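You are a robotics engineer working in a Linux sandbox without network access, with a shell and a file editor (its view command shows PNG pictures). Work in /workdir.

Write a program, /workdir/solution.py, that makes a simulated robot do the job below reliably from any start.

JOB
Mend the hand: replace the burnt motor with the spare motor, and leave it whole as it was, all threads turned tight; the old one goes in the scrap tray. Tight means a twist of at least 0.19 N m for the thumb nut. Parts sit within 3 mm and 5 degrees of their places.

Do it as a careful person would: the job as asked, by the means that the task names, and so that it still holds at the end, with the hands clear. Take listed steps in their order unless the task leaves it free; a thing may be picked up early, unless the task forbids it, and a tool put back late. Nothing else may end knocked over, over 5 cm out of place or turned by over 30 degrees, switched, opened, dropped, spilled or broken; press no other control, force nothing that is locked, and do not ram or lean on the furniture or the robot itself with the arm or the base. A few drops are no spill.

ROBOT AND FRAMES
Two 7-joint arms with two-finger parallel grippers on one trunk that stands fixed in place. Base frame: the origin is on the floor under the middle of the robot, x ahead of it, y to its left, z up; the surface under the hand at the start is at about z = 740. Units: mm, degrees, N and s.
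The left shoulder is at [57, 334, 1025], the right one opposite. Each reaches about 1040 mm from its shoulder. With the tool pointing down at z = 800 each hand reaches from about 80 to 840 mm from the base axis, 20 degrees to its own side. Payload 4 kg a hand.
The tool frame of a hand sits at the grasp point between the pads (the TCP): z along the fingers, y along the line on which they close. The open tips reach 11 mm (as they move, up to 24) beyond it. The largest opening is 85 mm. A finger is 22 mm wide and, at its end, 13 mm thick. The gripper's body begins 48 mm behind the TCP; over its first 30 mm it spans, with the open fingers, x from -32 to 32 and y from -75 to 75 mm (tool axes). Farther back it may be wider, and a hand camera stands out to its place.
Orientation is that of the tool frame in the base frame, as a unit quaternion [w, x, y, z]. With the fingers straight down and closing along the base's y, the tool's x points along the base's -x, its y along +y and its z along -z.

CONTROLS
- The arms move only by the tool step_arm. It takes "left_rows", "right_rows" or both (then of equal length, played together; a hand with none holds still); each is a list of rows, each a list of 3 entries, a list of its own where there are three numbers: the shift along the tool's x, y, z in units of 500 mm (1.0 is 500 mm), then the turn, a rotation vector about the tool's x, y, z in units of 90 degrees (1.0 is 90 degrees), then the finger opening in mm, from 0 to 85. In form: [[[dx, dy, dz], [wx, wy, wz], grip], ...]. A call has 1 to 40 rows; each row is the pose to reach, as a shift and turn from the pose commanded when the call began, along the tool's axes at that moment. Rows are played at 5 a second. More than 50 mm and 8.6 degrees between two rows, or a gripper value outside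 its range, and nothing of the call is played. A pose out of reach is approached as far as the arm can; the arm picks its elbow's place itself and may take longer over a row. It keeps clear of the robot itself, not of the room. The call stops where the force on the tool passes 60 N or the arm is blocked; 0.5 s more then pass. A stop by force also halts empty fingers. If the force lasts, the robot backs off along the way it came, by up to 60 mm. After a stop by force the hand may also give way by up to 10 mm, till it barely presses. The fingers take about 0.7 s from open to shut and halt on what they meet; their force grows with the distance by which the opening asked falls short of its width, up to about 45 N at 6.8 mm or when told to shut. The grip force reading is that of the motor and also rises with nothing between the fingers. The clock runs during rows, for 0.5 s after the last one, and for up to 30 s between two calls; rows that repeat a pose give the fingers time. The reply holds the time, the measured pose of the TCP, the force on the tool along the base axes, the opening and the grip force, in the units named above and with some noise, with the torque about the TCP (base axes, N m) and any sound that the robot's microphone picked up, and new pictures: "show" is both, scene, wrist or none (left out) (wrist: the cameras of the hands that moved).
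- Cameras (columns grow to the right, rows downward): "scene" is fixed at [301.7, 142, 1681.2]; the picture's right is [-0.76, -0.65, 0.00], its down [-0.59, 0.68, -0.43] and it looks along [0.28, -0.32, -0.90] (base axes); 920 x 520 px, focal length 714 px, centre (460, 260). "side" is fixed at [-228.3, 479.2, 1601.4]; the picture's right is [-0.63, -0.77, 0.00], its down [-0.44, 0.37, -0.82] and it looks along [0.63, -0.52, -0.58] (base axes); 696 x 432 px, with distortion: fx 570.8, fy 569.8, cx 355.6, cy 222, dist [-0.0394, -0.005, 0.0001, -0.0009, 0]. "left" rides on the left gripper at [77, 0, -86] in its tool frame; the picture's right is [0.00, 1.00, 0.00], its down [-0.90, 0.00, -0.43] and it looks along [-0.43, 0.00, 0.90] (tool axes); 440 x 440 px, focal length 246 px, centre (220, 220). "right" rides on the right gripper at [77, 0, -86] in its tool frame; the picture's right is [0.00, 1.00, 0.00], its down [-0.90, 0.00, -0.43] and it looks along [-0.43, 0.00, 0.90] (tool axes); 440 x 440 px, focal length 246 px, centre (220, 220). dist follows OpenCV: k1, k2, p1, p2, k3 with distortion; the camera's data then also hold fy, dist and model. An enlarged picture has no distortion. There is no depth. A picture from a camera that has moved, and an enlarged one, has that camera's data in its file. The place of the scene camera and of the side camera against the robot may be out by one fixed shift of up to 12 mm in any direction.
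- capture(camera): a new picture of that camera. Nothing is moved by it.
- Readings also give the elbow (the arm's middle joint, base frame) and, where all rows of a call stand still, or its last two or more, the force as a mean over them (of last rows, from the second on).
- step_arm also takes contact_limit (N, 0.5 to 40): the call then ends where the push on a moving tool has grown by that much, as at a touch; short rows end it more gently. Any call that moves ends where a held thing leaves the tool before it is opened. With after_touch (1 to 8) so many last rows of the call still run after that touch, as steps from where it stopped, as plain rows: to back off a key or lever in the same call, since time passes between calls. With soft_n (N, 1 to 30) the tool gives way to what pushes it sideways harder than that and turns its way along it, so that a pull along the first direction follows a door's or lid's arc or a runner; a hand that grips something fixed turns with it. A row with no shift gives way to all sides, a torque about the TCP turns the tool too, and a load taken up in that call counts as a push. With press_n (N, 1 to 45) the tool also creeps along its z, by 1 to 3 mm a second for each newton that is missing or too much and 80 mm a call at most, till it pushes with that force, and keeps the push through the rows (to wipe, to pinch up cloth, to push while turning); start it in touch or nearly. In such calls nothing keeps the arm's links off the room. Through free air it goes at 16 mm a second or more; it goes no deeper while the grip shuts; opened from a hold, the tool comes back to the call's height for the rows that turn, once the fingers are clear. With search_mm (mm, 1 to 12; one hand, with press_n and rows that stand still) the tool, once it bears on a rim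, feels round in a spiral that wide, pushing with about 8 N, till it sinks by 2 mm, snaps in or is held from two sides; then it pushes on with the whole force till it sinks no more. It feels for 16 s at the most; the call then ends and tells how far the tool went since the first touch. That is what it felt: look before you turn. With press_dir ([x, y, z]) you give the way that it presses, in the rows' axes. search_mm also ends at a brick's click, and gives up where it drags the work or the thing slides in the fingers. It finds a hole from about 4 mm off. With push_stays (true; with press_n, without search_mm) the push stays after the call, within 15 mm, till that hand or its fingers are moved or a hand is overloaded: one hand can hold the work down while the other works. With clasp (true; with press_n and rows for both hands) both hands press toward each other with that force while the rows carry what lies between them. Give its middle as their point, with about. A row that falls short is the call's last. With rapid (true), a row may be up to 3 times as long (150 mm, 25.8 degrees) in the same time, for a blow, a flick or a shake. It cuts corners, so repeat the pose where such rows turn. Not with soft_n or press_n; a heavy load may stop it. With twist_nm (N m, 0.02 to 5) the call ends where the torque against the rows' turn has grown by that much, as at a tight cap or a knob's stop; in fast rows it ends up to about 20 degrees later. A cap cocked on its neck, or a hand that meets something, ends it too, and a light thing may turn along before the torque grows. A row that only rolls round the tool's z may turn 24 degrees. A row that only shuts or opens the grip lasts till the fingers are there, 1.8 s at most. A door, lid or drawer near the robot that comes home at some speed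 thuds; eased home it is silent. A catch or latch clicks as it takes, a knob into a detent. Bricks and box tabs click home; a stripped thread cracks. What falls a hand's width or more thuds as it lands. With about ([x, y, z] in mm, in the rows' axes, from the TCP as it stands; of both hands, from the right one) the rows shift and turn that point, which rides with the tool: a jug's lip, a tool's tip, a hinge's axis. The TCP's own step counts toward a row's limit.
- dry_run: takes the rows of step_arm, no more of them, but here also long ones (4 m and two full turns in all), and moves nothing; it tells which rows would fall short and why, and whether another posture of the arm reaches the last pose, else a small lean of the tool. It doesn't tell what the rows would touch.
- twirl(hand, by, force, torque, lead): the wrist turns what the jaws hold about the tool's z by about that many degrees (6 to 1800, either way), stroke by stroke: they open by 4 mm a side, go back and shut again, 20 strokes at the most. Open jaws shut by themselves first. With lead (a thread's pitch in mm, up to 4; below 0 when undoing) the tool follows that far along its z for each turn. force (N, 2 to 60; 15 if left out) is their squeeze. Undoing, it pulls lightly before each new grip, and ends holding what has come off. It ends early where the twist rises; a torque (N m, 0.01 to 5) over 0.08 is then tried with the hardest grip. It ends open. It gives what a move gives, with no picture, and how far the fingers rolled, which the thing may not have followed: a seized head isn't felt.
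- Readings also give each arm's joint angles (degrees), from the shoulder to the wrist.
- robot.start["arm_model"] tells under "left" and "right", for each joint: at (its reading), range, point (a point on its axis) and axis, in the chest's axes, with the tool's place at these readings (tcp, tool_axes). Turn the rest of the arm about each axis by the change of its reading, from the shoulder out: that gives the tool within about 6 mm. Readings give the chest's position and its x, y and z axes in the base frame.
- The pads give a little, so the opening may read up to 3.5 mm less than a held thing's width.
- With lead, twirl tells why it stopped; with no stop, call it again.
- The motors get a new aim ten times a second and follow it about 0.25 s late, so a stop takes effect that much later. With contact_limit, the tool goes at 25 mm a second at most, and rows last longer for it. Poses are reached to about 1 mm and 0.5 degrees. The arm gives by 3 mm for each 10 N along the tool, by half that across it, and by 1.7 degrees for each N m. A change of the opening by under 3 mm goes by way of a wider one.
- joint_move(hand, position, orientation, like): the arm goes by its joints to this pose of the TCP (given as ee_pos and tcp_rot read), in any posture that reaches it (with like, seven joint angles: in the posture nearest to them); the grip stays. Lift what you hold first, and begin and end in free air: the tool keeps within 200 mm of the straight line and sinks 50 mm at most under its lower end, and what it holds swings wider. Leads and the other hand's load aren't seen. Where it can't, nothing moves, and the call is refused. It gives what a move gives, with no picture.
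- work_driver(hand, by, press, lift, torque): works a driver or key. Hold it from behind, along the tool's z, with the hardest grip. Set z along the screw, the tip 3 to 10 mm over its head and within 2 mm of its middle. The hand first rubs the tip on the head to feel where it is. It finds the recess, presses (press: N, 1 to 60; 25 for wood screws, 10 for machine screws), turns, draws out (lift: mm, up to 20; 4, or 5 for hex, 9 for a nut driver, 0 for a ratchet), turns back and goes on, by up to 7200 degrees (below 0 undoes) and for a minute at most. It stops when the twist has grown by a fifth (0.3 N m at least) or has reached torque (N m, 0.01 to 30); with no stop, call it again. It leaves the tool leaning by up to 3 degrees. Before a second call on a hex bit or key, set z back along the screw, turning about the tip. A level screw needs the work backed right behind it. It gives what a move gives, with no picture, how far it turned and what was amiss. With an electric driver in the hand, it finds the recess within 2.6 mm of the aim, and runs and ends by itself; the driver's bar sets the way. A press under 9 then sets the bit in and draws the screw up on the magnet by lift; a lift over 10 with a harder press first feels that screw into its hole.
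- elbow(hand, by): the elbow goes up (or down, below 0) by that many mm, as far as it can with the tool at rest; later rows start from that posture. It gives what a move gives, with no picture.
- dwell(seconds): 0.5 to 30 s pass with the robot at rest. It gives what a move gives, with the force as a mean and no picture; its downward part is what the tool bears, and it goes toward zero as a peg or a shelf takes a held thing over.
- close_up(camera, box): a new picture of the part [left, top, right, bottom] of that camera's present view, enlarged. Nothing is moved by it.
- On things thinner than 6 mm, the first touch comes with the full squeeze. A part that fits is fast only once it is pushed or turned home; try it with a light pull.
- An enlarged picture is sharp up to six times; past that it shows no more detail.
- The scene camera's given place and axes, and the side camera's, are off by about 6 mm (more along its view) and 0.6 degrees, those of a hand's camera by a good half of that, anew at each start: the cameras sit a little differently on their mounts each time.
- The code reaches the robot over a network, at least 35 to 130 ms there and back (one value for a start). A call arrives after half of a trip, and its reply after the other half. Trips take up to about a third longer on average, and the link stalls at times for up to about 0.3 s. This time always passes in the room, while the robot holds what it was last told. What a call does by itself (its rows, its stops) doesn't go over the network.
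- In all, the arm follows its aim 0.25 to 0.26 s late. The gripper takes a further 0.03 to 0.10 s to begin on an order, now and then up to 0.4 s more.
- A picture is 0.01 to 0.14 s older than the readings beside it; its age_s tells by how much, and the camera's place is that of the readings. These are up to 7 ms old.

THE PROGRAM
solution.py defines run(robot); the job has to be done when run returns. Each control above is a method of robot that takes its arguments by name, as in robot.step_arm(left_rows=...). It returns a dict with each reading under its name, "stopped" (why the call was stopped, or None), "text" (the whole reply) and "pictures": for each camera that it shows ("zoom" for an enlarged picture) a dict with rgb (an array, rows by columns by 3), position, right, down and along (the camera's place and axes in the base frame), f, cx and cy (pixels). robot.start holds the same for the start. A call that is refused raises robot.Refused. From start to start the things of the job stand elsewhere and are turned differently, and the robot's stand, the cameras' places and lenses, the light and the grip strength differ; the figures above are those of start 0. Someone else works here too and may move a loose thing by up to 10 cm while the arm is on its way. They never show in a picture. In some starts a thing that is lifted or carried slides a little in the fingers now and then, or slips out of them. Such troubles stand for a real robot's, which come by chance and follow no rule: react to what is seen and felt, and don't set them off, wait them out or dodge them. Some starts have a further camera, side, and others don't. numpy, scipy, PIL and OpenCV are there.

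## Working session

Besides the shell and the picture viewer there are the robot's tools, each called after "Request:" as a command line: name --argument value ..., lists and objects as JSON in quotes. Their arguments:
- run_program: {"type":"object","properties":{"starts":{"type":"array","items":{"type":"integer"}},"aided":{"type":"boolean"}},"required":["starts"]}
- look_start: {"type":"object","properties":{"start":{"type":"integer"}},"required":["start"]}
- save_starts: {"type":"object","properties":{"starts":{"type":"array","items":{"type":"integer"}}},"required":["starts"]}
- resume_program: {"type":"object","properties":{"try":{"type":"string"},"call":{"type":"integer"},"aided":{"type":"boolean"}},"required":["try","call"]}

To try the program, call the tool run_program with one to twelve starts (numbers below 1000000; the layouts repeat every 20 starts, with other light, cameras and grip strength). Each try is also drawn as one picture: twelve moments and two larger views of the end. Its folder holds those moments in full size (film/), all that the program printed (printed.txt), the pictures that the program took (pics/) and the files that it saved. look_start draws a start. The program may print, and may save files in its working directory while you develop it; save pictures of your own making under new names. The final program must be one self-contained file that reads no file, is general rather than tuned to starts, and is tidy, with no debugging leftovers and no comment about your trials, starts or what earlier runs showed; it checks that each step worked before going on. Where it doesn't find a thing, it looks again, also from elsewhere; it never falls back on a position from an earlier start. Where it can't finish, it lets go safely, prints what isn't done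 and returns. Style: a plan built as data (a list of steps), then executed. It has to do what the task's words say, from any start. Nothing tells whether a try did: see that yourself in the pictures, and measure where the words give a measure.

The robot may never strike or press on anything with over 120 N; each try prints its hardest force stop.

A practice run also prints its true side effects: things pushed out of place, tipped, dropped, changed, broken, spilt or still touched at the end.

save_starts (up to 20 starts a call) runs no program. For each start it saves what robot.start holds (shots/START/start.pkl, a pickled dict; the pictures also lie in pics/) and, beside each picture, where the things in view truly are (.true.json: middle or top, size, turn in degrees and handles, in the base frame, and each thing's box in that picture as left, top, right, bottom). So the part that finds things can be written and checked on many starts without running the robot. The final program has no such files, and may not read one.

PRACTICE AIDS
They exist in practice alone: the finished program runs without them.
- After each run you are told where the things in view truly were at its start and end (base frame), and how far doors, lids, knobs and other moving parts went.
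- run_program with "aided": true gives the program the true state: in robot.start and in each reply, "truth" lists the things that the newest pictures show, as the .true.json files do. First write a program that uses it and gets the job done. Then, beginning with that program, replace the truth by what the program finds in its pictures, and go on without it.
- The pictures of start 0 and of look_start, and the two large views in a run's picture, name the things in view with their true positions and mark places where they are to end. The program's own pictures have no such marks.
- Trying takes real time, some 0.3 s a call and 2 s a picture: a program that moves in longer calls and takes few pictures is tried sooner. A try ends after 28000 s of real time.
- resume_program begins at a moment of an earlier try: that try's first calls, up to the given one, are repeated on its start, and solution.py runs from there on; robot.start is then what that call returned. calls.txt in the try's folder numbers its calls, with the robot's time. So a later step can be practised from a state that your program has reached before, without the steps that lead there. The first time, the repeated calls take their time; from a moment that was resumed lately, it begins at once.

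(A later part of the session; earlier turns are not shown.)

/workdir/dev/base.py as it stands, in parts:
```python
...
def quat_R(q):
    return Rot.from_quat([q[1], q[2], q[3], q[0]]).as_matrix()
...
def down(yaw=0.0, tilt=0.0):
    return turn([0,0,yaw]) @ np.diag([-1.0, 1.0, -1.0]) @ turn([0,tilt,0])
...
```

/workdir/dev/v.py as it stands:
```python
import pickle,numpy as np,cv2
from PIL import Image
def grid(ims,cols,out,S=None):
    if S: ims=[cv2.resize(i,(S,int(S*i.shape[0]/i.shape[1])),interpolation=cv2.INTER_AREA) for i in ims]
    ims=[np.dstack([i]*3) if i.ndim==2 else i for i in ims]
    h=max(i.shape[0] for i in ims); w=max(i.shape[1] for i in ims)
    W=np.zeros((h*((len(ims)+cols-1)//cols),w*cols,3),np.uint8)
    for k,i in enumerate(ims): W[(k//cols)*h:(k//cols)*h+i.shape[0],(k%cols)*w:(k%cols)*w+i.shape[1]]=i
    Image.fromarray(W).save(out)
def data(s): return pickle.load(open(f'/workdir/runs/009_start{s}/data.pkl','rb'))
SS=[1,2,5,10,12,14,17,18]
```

View /tmp/a.png

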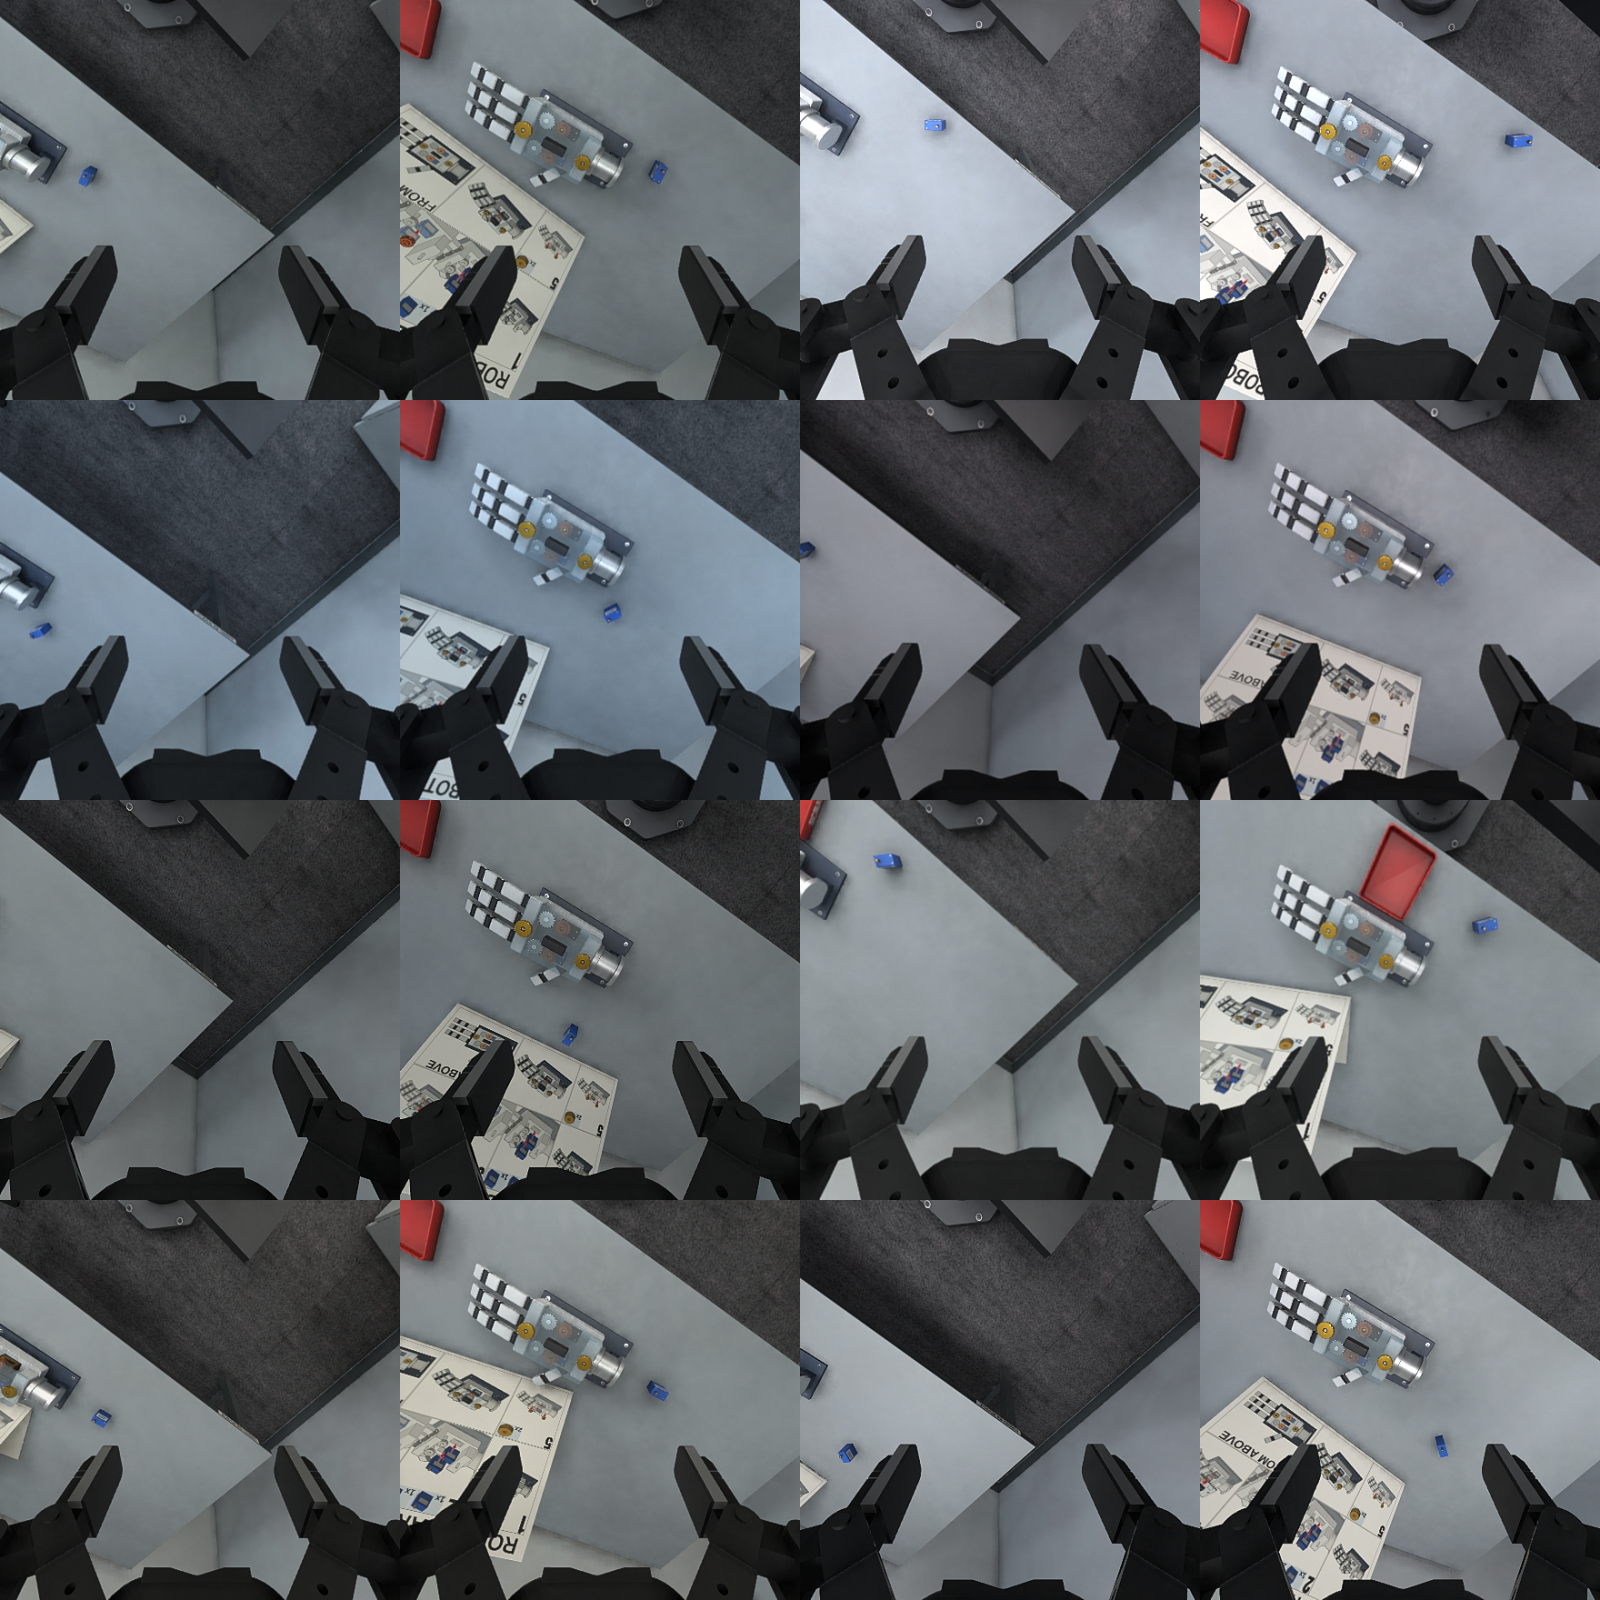

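View /tmp/b.png

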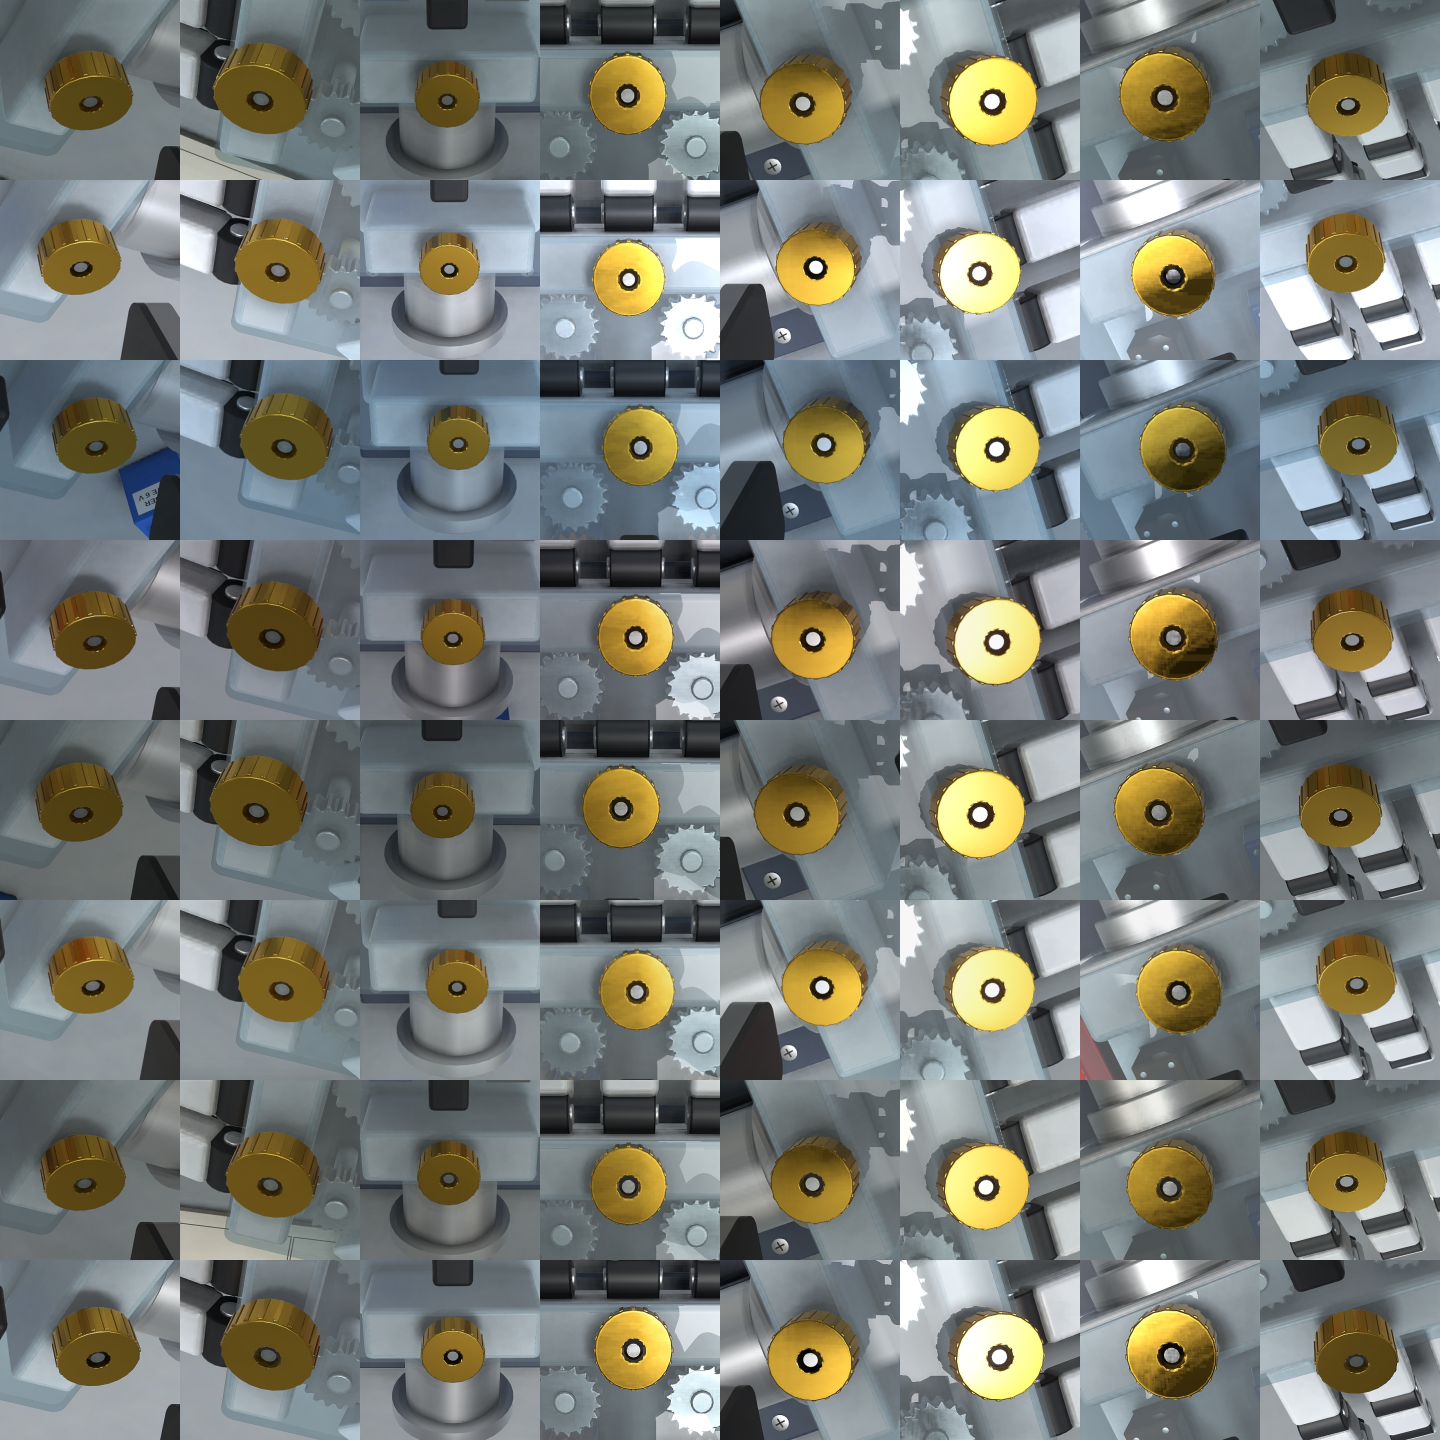

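```bash
cd /workdir/dev; python3 -c "
import pickle,numpy as np,json,glob
from base import *
for s in range(20):
    d=pickle.load(open(f'../shots/{s}/start.pkl','rb'))
    o=[]
    for k in ('left','right'):
        R=quat_R(d[k+'_tcp_rot']); c=d['pictures'][k]
        o+=[np.round(R.T@(c['position']-d[k+'_ee_pos']),0).tolist(), round(np.degrees(np.arcsin(-(R.T@c['along'])[0])),1)]
    print(s,*o,d['chest position'], d['arm_model']['left']['point'][1], [ (k,p.get('dist') is not None) for k,p in d['pictures'].items() if p.get('dist') is not None])
"; grep -ho '"name": "leaflet"[^}]*' ../shots/*/pics/*.true.json | cut -c1-130| sort -u
```

```text
0 [77.0, 0.0, -86.0] 25.5 [77.0, -0.0, -86.0] 25.6 [-0.1, 0.1, 1024.5] [56.7, 334.2, 0.0] [('side', True)]
1 [77.0, 0.0, -86.0] 25.6 [77.0, 0.0, -87.0] 25.5 [0.1, 0.2, 1024.8] [56.1, 333.7, 0.0] [('side', True)]
2 [77.0, -0.0, -86.0] 25.4 [77.0, 0.0, -86.0] 25.5 [-0.2, 0.0, 1024.7] [60.3, 335.4, 0.0] [('side', True)]
3 [77.0, -0.0, -86.0] 25.5 [77.0, -0.0, -86.0] 25.5 [-0.1, 0.0, 1024.6] [58.9, 335.3, 0.0] [('side', True)]
4 [76.0, 0.0, -86.0] 25.5 [77.0, -0.0, -86.0] 25.5 [-0.2, 0.0, 1024.7] [55.5, 333.0, 0.0] [('side', True)]
5 [77.0, -0.0, -86.0] 25.4 [77.0, 0.0, -86.0] 25.4 [0.1, -0.1, 1024.9] [57.5, 334.8, 0.0] [('side', True)]
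6 [77.0, -0.0, -86.0] 25.4 [77.0, 0.0, -86.0] 25.5 [0.0, -0.0, 1024.8] [57.0, 334.5, 0.0] [('side', True)]
7 [76.0, 0.0, -84.0] 25.6 [77.0, 0.0, -86.0] 25.5 [0.0, 0.0, 1024.8] [63.0, 334.5, 0.0] [('side', True)]
8 [76.0, -0.0, -86.0] 25.4 [77.0, 0.0, -86.0] 25.4 [0.1, 0.1, 1024.6] [59.2, 335.3, 0.0] [('side', True)]
9 [77.0, 0.0, -86.0] 25.5 [77.0, 0.0, -86.0] 25.5 [0.1, -0.2, 1024.9] [58.0, 335.0, 0.0] [('side', True)]
10 [77.0, -0.0, -86.0] 25.5 [77.0, 0.0, -87.0] 25.5 [-0.1, 0.1, 1024.9] [60.7, 335.3, 0.0] [('side', True)]
11 [77.0, 0.0, -86.0] 25.5 [76.0, 0.0, -87.0] 25.4 [-0.0, 0.1, 1024.8] [58.2, 335.1, 0.0] [('side', True)]
12 [77.0, 0.0, -86.0] 25.5 [77.0, -0.0, -86.0] 25.5 [-0.1, 0.1, 1024.7] [59.6, 335.4, 0.0] [('side', True)]
13 [77.0, 0.0, -86.0] 25.5 [77.0, 0.0, -86.0] 25.4 [-0.2, 0.0, 1025.0] [56.8, 334.3, 0.0] [('side', True)]
14 [77.0, 0.0, -86.0] 25.5 [77.0, 0.0, -86.0] 25.5 [0.1, 0.1, 1024.9] [59.1, 335.3, 0.0] [('side', True)]
15 [77.0, 0.0, -85.0] 25.5 [77.0, 0.0, -86.0] 25.5 [0.0, -0.1, 1024.9] [64.3, 326.8, 0.0] [('side', True)]
16 [77.0, -0.0, -86.0] 25.6 [77.0, 0.0, -86.0] 25.5 [-0.2, -0.1, 1024.8] [64.1, 333.5, 0.0] [('side', True)]
17 [77.0, -0.0, -86.0] 25.5 [77.0, 0.0, -87.0] 25.4 [-0.0, 0.1, 1024.9] [56.4, 334.0, 0.0] [('side', True)]
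18 [77.0, 0.0, -86.0] 25.5 [77.0, 0.0, -86.0] 25.5 [-0.1, 0.1, 1024.7] [58.6, 335.2, 0.0] [('side', True)]
19 [77.0, 0.0, -85.0] 25.5 [77.0, 0.0, -87.0] 25.5 [0.0, 0.1, 1025.0] [59.4, 335.3, 0.0] [('side', True)]
"name": "leaflet", "centre": [770.0, 273.0, 873.0], "size": [420.0, 193.0, 265.0], "yaw": -69.0, "tilt": 0, "foot_top_z": [740.0, 
"name": "leaflet", "centre": [788.0, -78.0, 873.0], "size": [420.0, 193.0, 265.0], "yaw": -70.0, "tilt": 0, "foot_top_z": [740.0, 
"name": "leaflet", "centre": [826.0, 31.0, 873.0], "size": [420.0, 193.0, 265.0], "yaw": -104.0, "tilt": 0, "foot_top_z": [740.0, 
"name": "leaflet", "centre": [859.0, 36.0, 873.0], "size": [420.0, 193.0, 265.0], "yaw": -97.0, "tilt": 0, "foot_top_z": [740.0, 1
"name": "leaflet", "centre": [882.0, 230.0, 873.0], "size": [420.0, 193.0, 265.0], "yaw": -69.0, "tilt": 0, "foot_top_z": [740.0, 
```

```bash
cd /workdir/dev; cat > vis.py <<'E'
import cv2
import numpy as np
from scipy.optimize import least_squares
from scipy.spatial.transform import Rotation
UP=np.array([0,0,1.])
def turn(v): return Rotation.from_rotvec(v, degrees=True).as_matrix()
def rotvec(R): return Rotation.from_matrix(R).as_rotvec(degrees=True)
def spin(a): return turn([0,0,a])
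def wrap(a, period=360.0): return (a + period / 2) % period - period / 2
def unit(v): return v/np.linalg.norm(v,axis=-1,keepdims=True)

class Pose:
    def __init__(self, p, R=None):
        self.p = np.array(p, float); self.R = np.eye(3) if R is None else R
    def __matmul__(self, o): return Pose(self.at(o.p), self.R @ o.R)
    def at(self, pts): return np.asarray(pts, float) @ self.R.T + self.p
    def local(self, pts): return (np.asarray(pts, float) - self.p) @ self.R
    def inv(self): return Pose(-self.R.T @ self.p, self.R.T)
    def nudged(self, d): return self @ Pose(d[:3], turn(d[3:]))
    @property
    def yaw(self): return np.degrees(np.arctan2(self.R[1, 0], self.R[0, 0]))
    @property
    def tilt(self): return np.degrees(np.arccos(np.clip(abs(self.R[2, 2]),0,1)))

def sample(img, uv):
    flat = uv.reshape(-1, 2).astype(np.float32)
    n = len(flat); pad = -n % 512
    flat = np.vstack([flat, np.zeros((pad, 2), np.float32)]).reshape(-1, 512, 2)
    out = cv2.remap(img, flat, None, cv2.INTER_LINEAR, borderMode=cv2.BORDER_CONSTANT)
    return out.reshape((-1,) + img.shape[2:])[:n].reshape(uv.shape[:-1] + img.shape[2:])

class View:
    def __init__(self, pic, error=np.zeros(6)):
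        self.rgb = np.asarray(pic['rgb']); self.f = float(pic['f']); self.c = np.array([pic['cx'], pic['cy']], float)-0.5
        R=Rotation.from_matrix(np.column_stack([pic['right'], pic['down'], pic['along']])).as_matrix()
        self.nominal = Pose(pic['position'], R)
        self.eye = self.nominal.nudged(error)
        self.size=np.array(self.rgb.shape[1::-1]); self._grad={}
    def project(self, pts):
        q = self.eye.local(pts)
        return self.c + self.f * q[..., :2] / np.maximum(q[..., 2:], 1.0)
    def ground(self, uv, z):
        uv=np.asarray(uv,float)
        d = np.concatenate([(uv - self.c) / self.f, np.ones(uv.shape[:-1] + (1,))], -1) @ self.eye.R.T
        return self.eye.p + d * ((z - self.eye.p[2]) / np.minimum(d[..., 2:],-1e-3))
    def scale(self,p): return self.f/self.eye.local(p)[2]
    def inside(self,uv,m=2): return np.all((uv>=m)&(uv<=self.size-1-m),-1)
    def gradient(self,blur):
        if blur not in self._grad:
            img=cv2.GaussianBlur(np.log(self.rgb.astype(np.float32)+25),(0,0),blur)
            self._grad[blur]=[cv2.Sobel(img,cv2.CV_32F,1-k,k,scale=blur/8*2.5) for k in (0,1)]
        return self._grad[blur]
    def edge(self,uv,n,blur):
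        gx,gy=self.gradient(blur)
        return np.sqrt(np.mean((sample(gx,uv)*n[...,:1]+sample(gy,uv)*n[...,1:])**2,-1))

def ring(r,z,n,at=(0,0)):
    a=np.arange(n)*2*np.pi/n; c,s=np.cos(a),np.sin(a)
    return np.column_stack([at[0]+r*c,at[1]+r*s,0*a+z,-s,c,0*a])
def line(a,b,n):
    a,b=np.array(a,float),np.array(b,float); t=(np.arange(n)[:,None]+1)/(n+1)
    return np.hstack([a+(b-a)*t,np.tile(unit(b-a),(n,1))])
def facing(e,eye,sign=1,margin=0.25):
    out=np.column_stack([e[:,4],-e[:,3]]); to=unit(eye-e[:,:3])
    return e[sign*np.sum(out*to[:,:2],1)>margin]
def nut_edges(eye):
    return np.vstack([ring(11,14,60),ring(3.3,14,24),facing(ring(11,0,60),eye)])

def outline(view,edges,pose):
    P=pose.at(edges[:,:3]); uv=view.project(P)
    t=unit(view.project(P+0.1*edges[:,3:6]@pose.R.T)-uv+1e-9)
    return uv,np.column_stack([t[:,1],-t[:,0]])

def coarse(view,model,pose,reach,yaws=(0,)):
    s=view.scale(pose.p); blur=max(1.0,round(0.3*s*2)/2)
    g=np.arange(-reach*s,reach*s+1,blur*1.3); shifts=np.stack(np.meshgrid(g,g),-1).reshape(-1,1,2)
    best=(-1,pose)
    for a in yaws:
        trial=pose@Pose([0,0,0],spin(a))
        edges=model(trial.local(view.eye.p)); uv,n=outline(view,edges,trial)
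        e=view.edge(uv+shifts,n,blur); score=np.mean(e/(e+0.15),1); k=np.argmax(score)
        if score[k]>best[0]:
            mid=trial.at(edges[:,:3].mean(0))
            best=(score[k],Pose(trial.p+view.ground(view.project(mid)+shifts[k,0],mid[2])-mid,trial.R))
    return best[1]

def refine(views,model,pose,spread,reaches=(1.2,0.8,0.5,0.4)):
    spread=np.maximum(np.array(spread,float),1e-3); d=np.zeros(6)
    for reach in reaches:
        now=pose.nudged(d); found=[]; total=0
        for v in views:
            edges=model(now.local(v.eye.p)); uv,n=outline(v,edges,now); s=v.scale(now.p)
            ok=v.inside(uv,4); edges,uv,n=edges[ok],uv[ok],n[ok]; total+=len(ok)
            if not len(uv): continue
            r=max(reach*s,2.0); g=np.linspace(-r,r,25)
            e=v.edge(uv[:,None]+g[:,None]*n[:,None],n[:,None],1.2)
            peak=(e[:,1:-1]>=e[:,:-2])&(e[:,1:-1]>e[:,2:])
            k=np.argmax(peak*e[:,1:-1]*np.exp(-(g[1:-1]/r)**2),1)+1; i=np.arange(len(k))
            a,b,c=e[i,k-1],e[i,k],e[i,k+1]
            off=g[k]+(g[1]-g[0])*np.clip((a-c)/np.minimum(2*(a-2*b+c),-1e-9),-.5,.5)
            ok=peak[i,k-1]&(b>0.025)
            found.append((v,edges[ok,:3],(uv+off[:,None]*n)[ok],n[ok],np.sqrt(b[ok]/(b[ok]+0.1)),s))
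        if sum(len(f[1]) for f in found)<8: return pose,0.0
        def gaps(x):
            p=pose.nudged(x)
            return np.concatenate([np.sum((v.project(p.at(P))-uv)*n,1)/s for v,P,uv,n,w,s in found])
        w=np.concatenate([f[4] for f in found])
        for _ in range(3):
            r=gaps(d); J=np.column_stack([(gaps(d+1e-3*e)-r)/1e-3 for e in np.eye(6)])
            W=(w/0.3)**2/(1+(r/(0.4*reach))**2)
            d=d-np.linalg.solve(J.T@(J*W[:,None])+np.diag(spread**-2),J.T@(W*r)+d/spread**2)
    return pose.nudged(d), np.sum(np.abs(gaps(d))<0.25)/total

def draw(v,model,pose,img=None):
    img=v.rgb.copy() if img is None else img
    for u in v.project(pose.at(model(pose.local(v.eye.p))[:,:3])):
        cv2.circle(img,tuple(int(x*16) for x in u),20,(0,255,0),-1,cv2.LINE_AA,4)
    return img
E
cat > t_cal.py <<'E'
from vis import *; from v import *
import time
def calib(pics,guess):
    err=np.zeros(6); nuts=np.array(guess,float)
    for it,reach in enumerate((9,1.5)):
        seen=[]
        for k,p in enumerate(pics):
            v=View(p,err); pose=coarse(v,nut_edges,Pose(nuts[k%2]),reach)
            pose,q=refine([v],nut_edges,pose,[5,5,5,0,0,0])
            seen.append((v,k%2,v.project(pose.at([0,0,14])),q,pose))
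        def res(x):
            out=[x[:3]/3,x[3:6]/0.3]
            for v,k,uv,q,_ in seen:
                v.eye=v.nominal.nudged(x[:6]); P=x[6+3*k:9+3*k]+[0,0,14]
                out.append((v.project(P)-uv)/v.scale(P)/0.1)
            return np.concatenate(out)
        r=least_squares(res,np.r_[err,nuts.ravel()],loss='soft_l1',f_scale=2); err=r.x[:6]; nuts=r.x[6:].reshape(2,3)
    return err,nuts,seen,res(r.x)[6:]*0.1
if __name__=='__main__':
  ims=[]
  for s in SS:
    d=data(s); c=np.array(d['truth']['gear guard']['centre']); g=np.array([[c[0],c[1]+49,831],[c[0],c[1]-49,831]])
    t=time.time()
    err,nuts,seen,r=calib([p for t,p in d['pics'] if t=='cal'],g)
    print(s,err.round(2),(nuts-g).round(2).tolist(),'res',np.abs(r).max().round(2),r.std().round(2),'q',[round(x[3],2) for x in seen],'dz',[round(x[4].p[2]-831,1) for x in seen],round(time.time()-t,1))
    if s in(2,12): ims+=[draw(x[0],nut_edges,x[4]) for x in seen[::2]]
  grid(ims,4,'/tmp/a.png',380)
E
python3 t_cal.py | sed 's/np.float64//g'
```

```text
1 [ 0.4  -2.35  5.11  0.09  0.25  0.06] [[0.07, -0.45, 0.22], [-0.17, 0.23, 0.24]] res 0.27 0.11 q [(0.85), (0.92), (0.81), (0.95), (0.92), (0.96), (0.95), (0.9)] dz [(2.9), (2.4), (6.5), (3.2), (4.8), (3.0), (3.9), (4.0)] 1.1
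2 [ 0.97  0.64 -7.79  0.38 -0.05 -0.06] [[-0.05, 0.2, -1.17], [-0.32, -0.13, -1.09]] res 0.23 0.08 q [(0.82), (0.87), (0.82), (0.88), (0.91), (0.94), (0.83), (0.87)] dz [(4.4), (4.5), (8.5), (4.2), (7.0), (3.6), (1.4), (4.7)] 1.0
5 [-1.73 -0.2  -1.34 -0.26 -0.26 -0.01] [[0.15, -0.15, -1.36], [-0.18, 0.29, -1.26]] res 0.2 0.07 q [(0.86), (0.86), (0.77), (0.93), (0.92), (0.96), (0.71), (0.88)] dz [(3.4), (2.4), (7.3), (5.9), (5.8), (3.2), (2.4), (3.6)] 0.7
10 [-0.23 -2.64  1.92  0.03 -0.22 -0.1 ] [[0.27, 0.02, -0.27], [-0.42, 0.15, -0.41]] res 0.15 0.06 q [(0.79), (0.86), (0.81), (0.92), (0.88), (0.96), (0.88), (0.91)] dz [(3.4), (3.7), (8.5), (3.9), (5.1), (3.5), (1.2), (5.0)] 0.6
12 [ 3.68 -0.86  2.06 -0.01 -0.09 -0.06] [[0.08, -0.02, -0.49], [-0.19, -0.22, -0.48]] res 0.06 0.03 q [(0.78), (0.86), (0.76), (0.89), (0.88), (0.92), (0.92), (0.87)] dz [(4.3), (4.4), (7.1), (4.9), (6.8), (4.7), (5.3), (5.8)] 0.7
14 [-1.66  0.5  -3.33  0.04 -0.03  0.13] [[-0.1, -0.77, -0.16], [-0.1, -0.17, -0.06]] res 0.11 0.06 q [(0.84), (0.88), (0.8), (0.94), (0.94), (0.95), (0.96), (0.81)] dz [(4.4), (4.1), (7.8), (4.1), (6.5), (4.3), (4.4), (4.4)] 0.6
17 [ 0.52 -4.14 -0.04  0.05  0.14  0.24] [[-0.01, -1.16, -0.92], [-0.54, 0.05, -1.03]] res 0.17 0.08 q [(0.82), (0.85), (0.82), (0.95), (0.88), (0.93), (0.9), (0.9)] dz [(2.7), (1.9), (5.8), (5.3), (4.6), (2.2), (3.2), (3.0)] 0.6
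18 [-0.74 -2.75  4.47 -0.21 -0.08 -0.06] [[-0.15, -0.01, -1.11], [0.26, -0.47, -0.86]] res 0.14 0.05 q [(0.78), (0.85), (0.89), (0.93), (0.84), (0.89), (0.92), (0.89)] dz [(4.0), (4.4), (7.1), (4.1), (4.4), (3.7), (4.6), (4.9)] 0.6
```

View /tmp/a.png

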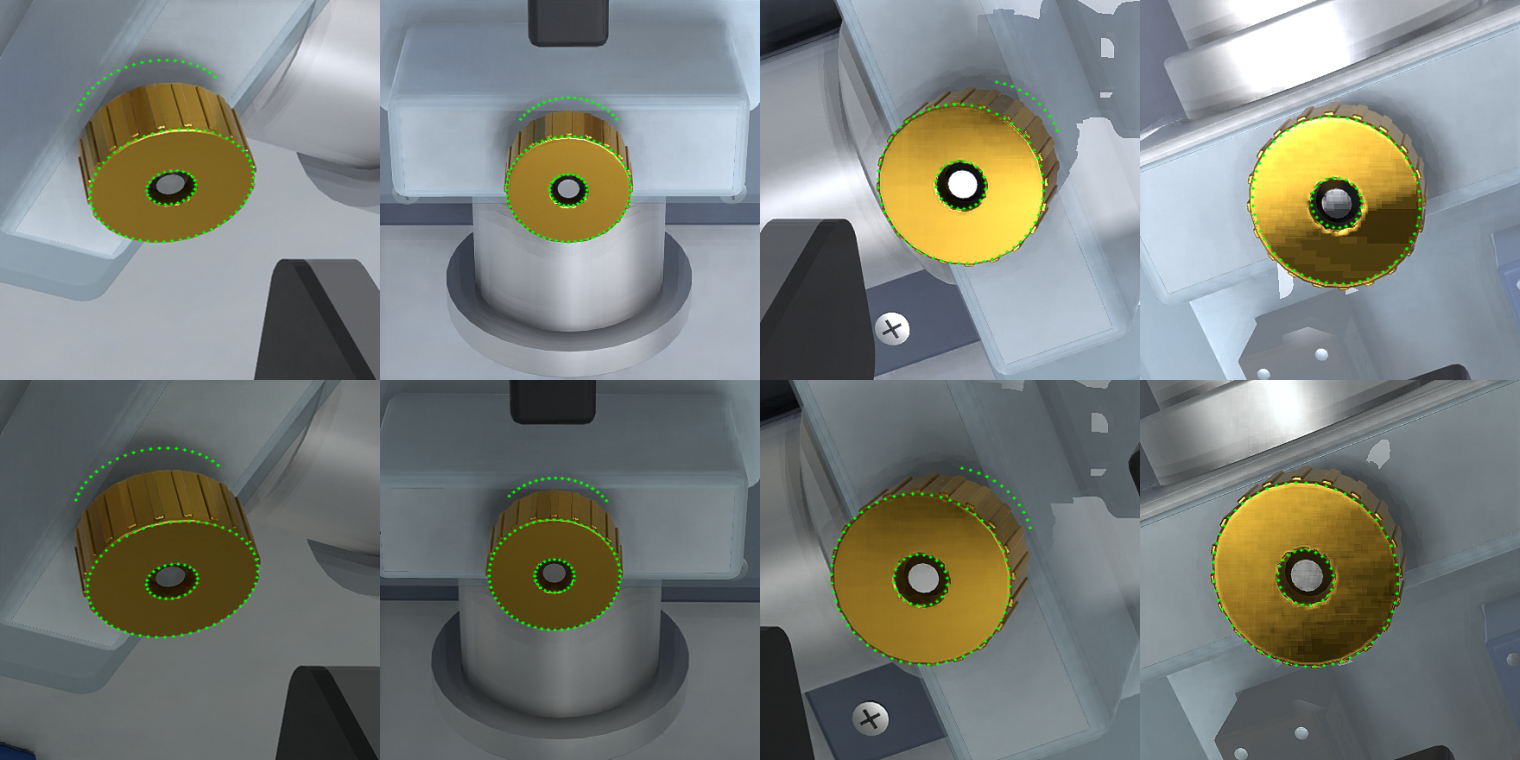

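```bash
cd /workdir/dev; sed -i 's/ring(11,14,60),ring(3.3,14,24),facing(ring(11,0,60),eye)/ring(11.3,14,60),ring(3.4,14,24),facing(ring(11.4,4,60),eye)/' vis.py; python3 t_cal.py | sed 's/np.float64//g; s/[()]//g' | cut -c1-250
cat > t2.py <<'E'
from vis import *; from v import *; import json
from t_cal import calib
def pic(run,n):
    import glob
    f=glob.glob(f'/workdir/runs/{run}/pics/{n:03d}_*.json'); f=[x for x in f if 'true' not in x][0]
    d=json.load(open(f)); d['rgb']=np.array(Image.open(f[:-5]+'.png').convert('RGB')); return d
if __name__=='__main__':
    # start 0 calibration from assorted pictures
    obs=[('002_start0',9,0),('002_start0',9,1),('002_start0',11,0),('002_start0',11,1),('002_start0',14,0),('003_start0',36,0),('003_start0',45,0),('003_start0',47,0)]
    P=np.array([[590,106,831.],[590,8,831.]])
    seen=[]
    for r,n,k in obs:
        v=View(pic(r,n)); pose=coarse(v,nut_edges,Pose(P[k]),6); pose,q=refine([v],nut_edges,pose,[5,5,5,0,0,0]); seen.append((v,k,v.project(pose.at([0,0,14])))); print(q)
    def res(x):
        out=[x[:3]/3,x[3:6]/0.3]
        for v,k,uv in seen:
            v.eye=v.nominal.nudged(x[:6]); Q=P[k]+[0,0,14]
            out.append((v.project(Q)-uv)/v.scale(Q)/0.1)
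        return np.concatenate(out)
    r=least_squares(res,np.zeros(6),loss='soft_l1',f_scale=2); print(r.x.round(2).tolist(),(res(r.x)[6:]*.1).round(2))
E
python3 t2.py
```

```text
1 [ 0.44 -2.38  5.05  0.08  0.24  0.05] [[0.09, -0.42, 0.23], [-0.16, 0.2, 0.26]] res 0.25 0.11 q [0.95, 0.96, 0.85, 0.95, 0.93, 0.96, 0.92, 0.89] dz [0.2, 0.1, 2.2, -0.7, 1.8, -0.2, 1.6, 1.1] 0.7
2 [ 1.01  0.48 -7.99  0.33 -0.06 -0.04] [[-0.05, 0.13, -0.9], [-0.32, -0.19, -1.02]] res 0.13 0.06 q [0.9, 0.91, 0.89, 0.9, 0.96, 0.94, 0.95, 0.97] dz [-0.6, 0.1, 2.6, -1.0, 2.7, -0.7, 1.0, -0.1] 0.7
5 [-1.63 -0.22 -1.28 -0.27 -0.3  -0.03] [[0.16, -0.23, -1.16], [-0.17, 0.32, -1.19]] res 0.14 0.05 q [0.87, 0.95, 0.83, 0.92, 0.97, 0.96, 0.94, 0.98] dz [-2.1, -1.5, 1.4, 1.0, 1.3, -1.4, -0.1, -1.1] 0.6
10 [-0.22 -2.74  1.77  0.01 -0.22 -0.1 ] [[0.3, 0.08, -0.3], [-0.39, 0.07, -0.42]] res 0.16 0.06 q [0.94, 0.95, 0.88, 0.93, 0.93, 0.96, 0.86, 0.92] dz [-0.3, -0.2, 2.6, -1.0, 0.9, -0.6, -1.8, 0.6] 0.6
12 [ 3.7  -0.86  2.16  0.01 -0.09 -0.07] [[0.1, -0.04, -0.55], [-0.13, -0.19, -0.51]] res 0.15 0.06 q [0.92, 0.95, 0.91, 0.93, 0.94, 0.93, 0.93, 0.94] dz [0.0, 0.4, 1.6, 2.1, 2.4, 0.2, 1.7, 1.3] 0.6
14 [-1.56  0.54 -2.89  0.06 -0.07  0.13] [[-0.06, -0.87, -0.1], [-0.03, -0.03, -0.04]] res 0.2 0.08 q [0.91, 0.96, 0.83, 0.95, 0.99, 0.95, 0.98, 0.94] dz [-1.1, -0.7, 1.4, 0.9, 1.7, -0.4, 0.3, -1.0] 0.6
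17 [ 0.54 -4.17 -0.11  0.03  0.13  0.22] [[-0.01, -1.15, -0.74], [-0.52, 0.06, -0.87]] res 0.17 0.08 q [0.91, 0.97, 0.83, 0.95, 0.94, 0.93, 0.9, 0.91] dz [-1.6, -2.0, 0.5, 0.5, 0.3, -1.8, -0.1, -1.2] 0.6
18 [-0.67 -2.63  4.71 -0.18 -0.1  -0.08] [[-0.15, -0.11, -0.97], [0.27, -0.38, -0.7]] res 0.12 0.04 q [0.93, 0.97, 0.94, 0.93, 0.94, 0.89, 0.95, 0.91] dz [-0.4, 0.4, 1.8, -0.8, 0.4, -0.5, 1.2, -0.1] 0.6
0.6633663366336634
0.5784313725490197
0.7156862745098039
0.696078431372549
0.9509803921568627
0.9603960396039604
0.9029126213592233
0.883495145631068
[1.24, 0.64, -2.33, -0.17, -0.1, -0.11] [ 0.1  -0.02  0.02 -0.01 -0.07  0.1  -0.22  0.04 -0.1  -0.    0.1   0.01
  0.04 -0.08  0.08 -0.04]
```

```bash
cd /workdir/dev; sed -i 's|            out=\[x\[:3\]/3,x\[3:6\]/0.3\]|            out=[x[:3]/3,x[3:6]/0.3,[(np.linalg.norm(x[6:9]-x[9:12])-98)/0.05,(x[8]-x[11])/0.05]]|; s/res(r.x)\[6:\]/res(r.x)[8:]/' t_cal.py; python3 t_cal.py | sed 's/np.float64//g; s/[()]//g' | cut -c1-250; python3 -c "
from v import *
ims=[]
for s in (17,14,10,1):
    d=[p['rgb'] for t,p in data(s)['pics'] if t=='cal']
    ims+=[d[k][140:340,120:320] for k in (3,4,5,6)]
grid([cv2.resize(i,(300,300),interpolation=cv2.INTER_CUBIC) for i in ims],4,'/tmp/a.png')"
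```

```text
1 [ 0.49 -2.73  4.1  -0.01  0.22  0.02] [[0.08, -0.12, 0.2], [-0.13, -0.12, 0.21]] res 0.27 0.12 q [0.96, 0.96, 0.85, 0.95, 0.93, 0.96, 0.94, 0.88] dz [0.8, 0.8, 3.0, 0.0, 2.8, 0.6, 2.3, 2.0] 0.7
2 [ 0.97  0.63 -7.44  0.38 -0.05 -0.08] [[-0.09, -0.02, -0.96], [-0.28, -0.02, -0.97]] res 0.14 0.06 q [0.9, 0.93, 0.88, 0.9, 0.96, 0.94, 0.95, 0.97] dz [-0.8, -0.0, 2.4, -1.1, 2.5, -0.9, 0.9, -0.3] 0.7
5 [-1.64 -0.52 -2.15 -0.35 -0.3  -0.09] [[0.13, 0.04, -1.2], [-0.11, 0.04, -1.2]] res 0.14 0.05 q [0.89, 0.95, 0.83, 0.92, 0.97, 0.96, 0.94, 0.98] dz [-1.5, -0.9, 2.3, 1.7, 2.1, -0.7, 0.5, -0.3] 0.6
10 [-0.27 -2.73  1.8   0.02 -0.2  -0.17] [[0.24, 0.08, -0.38], [-0.32, 0.08, -0.39]] res 0.19 0.06 q [0.93, 0.95, 0.89, 0.93, 0.93, 0.96, 0.86, 0.93] dz [-0.3, -0.2, 2.7, -0.9, 0.9, -0.6, -1.8, 0.6] 0.6
12 [ 3.72 -0.78  2.4   0.03 -0.1  -0.03] [[0.12, -0.11, -0.52], [-0.16, -0.11, -0.52]] res 0.15 0.06 q [0.92, 0.95, 0.91, 0.94, 0.94, 0.92, 0.94, 0.94] dz [-0.1, 0.2, 1.4, 2.0, 2.2, 0.0, 1.5, 1.1] 0.6
14 [-1.55  0.05 -4.21 -0.08 -0.07  0.09] [[-0.07, -0.48, -0.13], [0.01, -0.47, -0.12]] res 0.21 0.09 q [0.92, 0.96, 0.83, 0.95, 0.99, 0.95, 0.96, 0.9] dz [-0.1, 0.2, 2.7, 1.7, 3.1, 0.8, 1.5, 0.3] 0.6
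17 [ 0.47 -4.83 -2.08 -0.15  0.14  0.05] [[-0.12, -0.56, -0.81], [-0.36, -0.55, -0.81]] res 0.19 0.09 q [0.92, 0.96, 0.85, 0.95, 0.96, 0.92, 0.89, 0.93] dz [-0.3, -0.5, 2.3, 2.1, 2.4, -0.1, 1.4, 0.6] 0.6
18 [-0.51 -2.5   5.11 -0.15 -0.15  0.07] [[-0.02, -0.26, -0.81], [0.13, -0.26, -0.79]] res 0.11 0.05 q [0.94, 0.96, 0.96, 0.93, 0.92, 0.89, 0.94, 0.94] dz [-0.6, 0.1, 1.4, -1.1, -0.1, -0.9, 1.0, -0.2] 0.6
```

View /tmp/a.png

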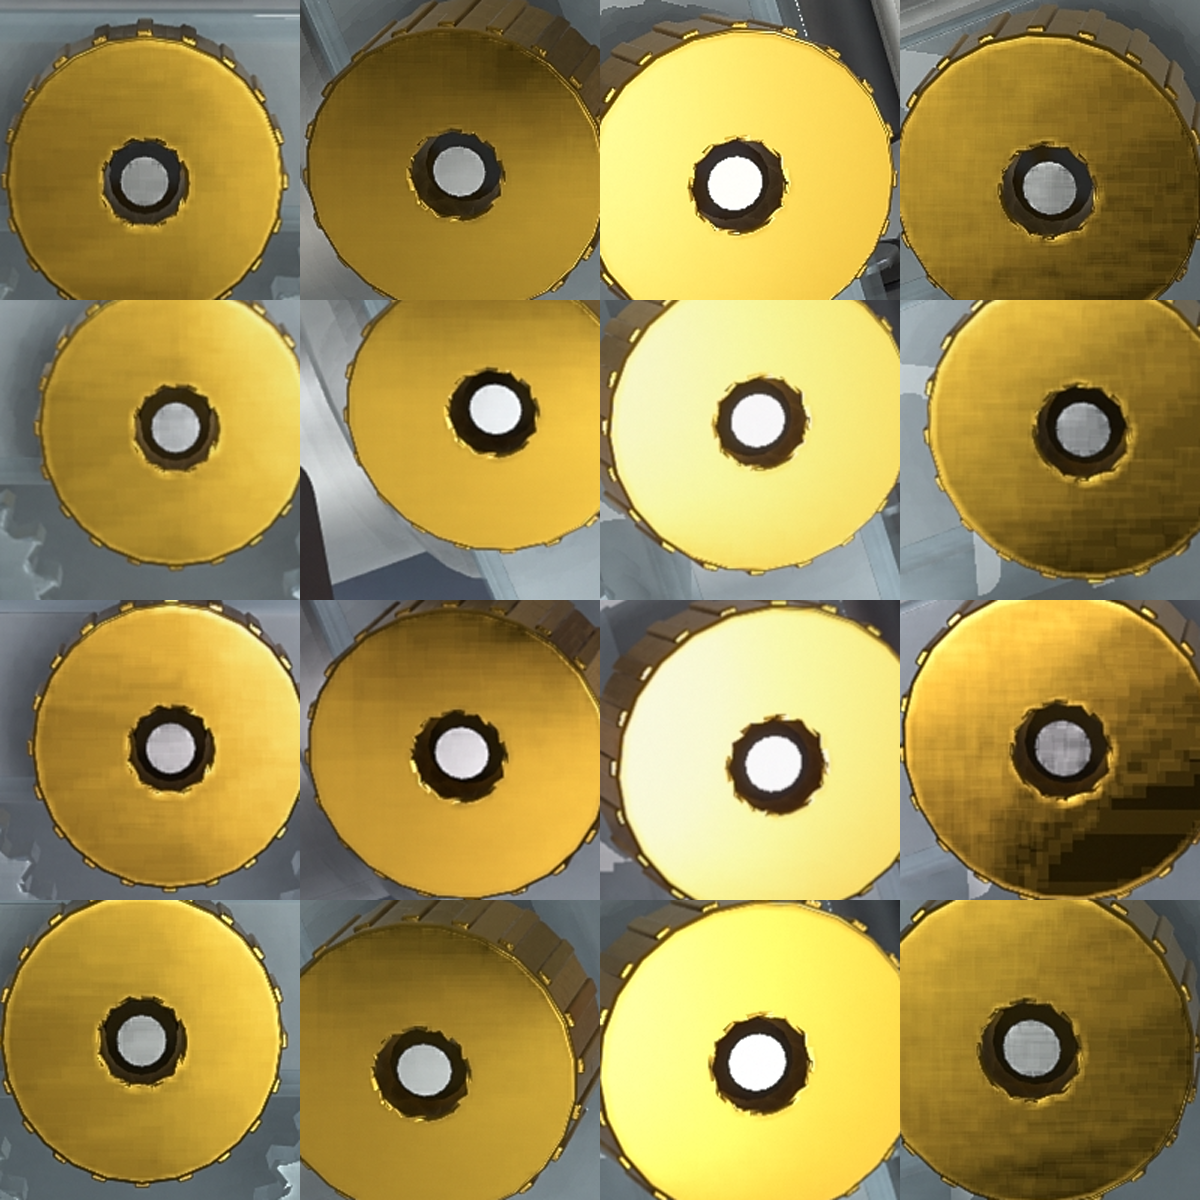

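```bash
cd /workdir/dev; cat > t_cov.py <<'E'
from vis import *
from base import down
M=Pose([77,0,-86],np.column_stack([[0,1,0],[-.9024,0,-.4309],[-.4309,0,.9024]]))
def cov(poses):
    def obs(x):
        o=[]
        for yaw,tilt,h in poses:
            R=down(yaw,tilt); eye=(Pose(-h*R[:,2],R)@M).nudged(x[:6])
            F=Pose(x[6:9],spin(x[9]))
            for s in (1,-1):
                q=eye.local(F.at([0,49*s,0])); q0=(Pose(-h*R[:,2],R)@M).local([0,49*s,0])
                o+=list(q[:2]/q[2]*q0[2])
        return np.r_[np.array(o)/0.12,x[:3]/3,x[3:6]/0.25]
    J=np.column_stack([(obs(1e-4*e)-obs(0*e))/1e-4 for e in np.eye(10)])
    C=np.linalg.inv(J.T@J)
    def held(x):
        q=M.nudged(x[:6]).local([0,0,12]); return q[:2]/q[2]*120
    H=np.column_stack([(held(1e-4*e)-held(0*e))/1e-4 for e in np.eye(10)])
    print(np.sqrt(np.diag(C)).round(2),'held',np.sqrt(np.diag(H@C@H.T)).round(2))
cov([(20,-15,60),(90,0,105),(160,15,60),(250,0,50)])
cov([(0,0,50),(90,0,50),(180,0,50),(270,0,50)])
cov([(20,0,40),(20,0,150),(110,0,40),(200,0,40),(290,0,40),(110,20,45),(110,-20,45)])
cov([(20,0,150),(20,0,40),(110,20,45),(110,-20,45),(200,0,40),(270,0,40)])
cov([(30,0,150),(30,0,40),(90,25,45),(90,-20,45),(210,0,40),(270,0,40)])
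cov([(30,0,150),(30,0,40),(90,25,45),(150,0,40),(270,25,45),(270,0,40)])
cov([(90,0,150),(90,0,40),(90,25,45),(180,0,40),(270,25,45),(270,0,40)])
E
python3 t_cov.py
```

```text
[0.51 0.39 0.4  0.1  0.17 0.21 0.09 0.05 0.41 0.24] held [0.15 0.29]
[0.47 1.33 2.71 0.14 0.16 0.23 0.04 0.04 3.02 0.26] held [0.11 1.88]
[0.35 0.18 0.21 0.05 0.11 0.22 0.04 0.04 0.2  0.24] held [0.05 0.14]
[0.35 0.19 0.21 0.05 0.11 0.22 0.04 0.04 0.2  0.24] held [0.06 0.14]
[0.35 0.17 0.19 0.05 0.11 0.22 0.04 0.04 0.17 0.24] held [0.05 0.12]
[0.35 0.17 0.19 0.05 0.11 0.22 0.04 0.04 0.18 0.24] held [0.06 0.1 ]
[0.34 0.16 0.19 0.05 0.11 0.22 0.04 0.04 0.18 0.24] held [0.06 0.1 ]
```

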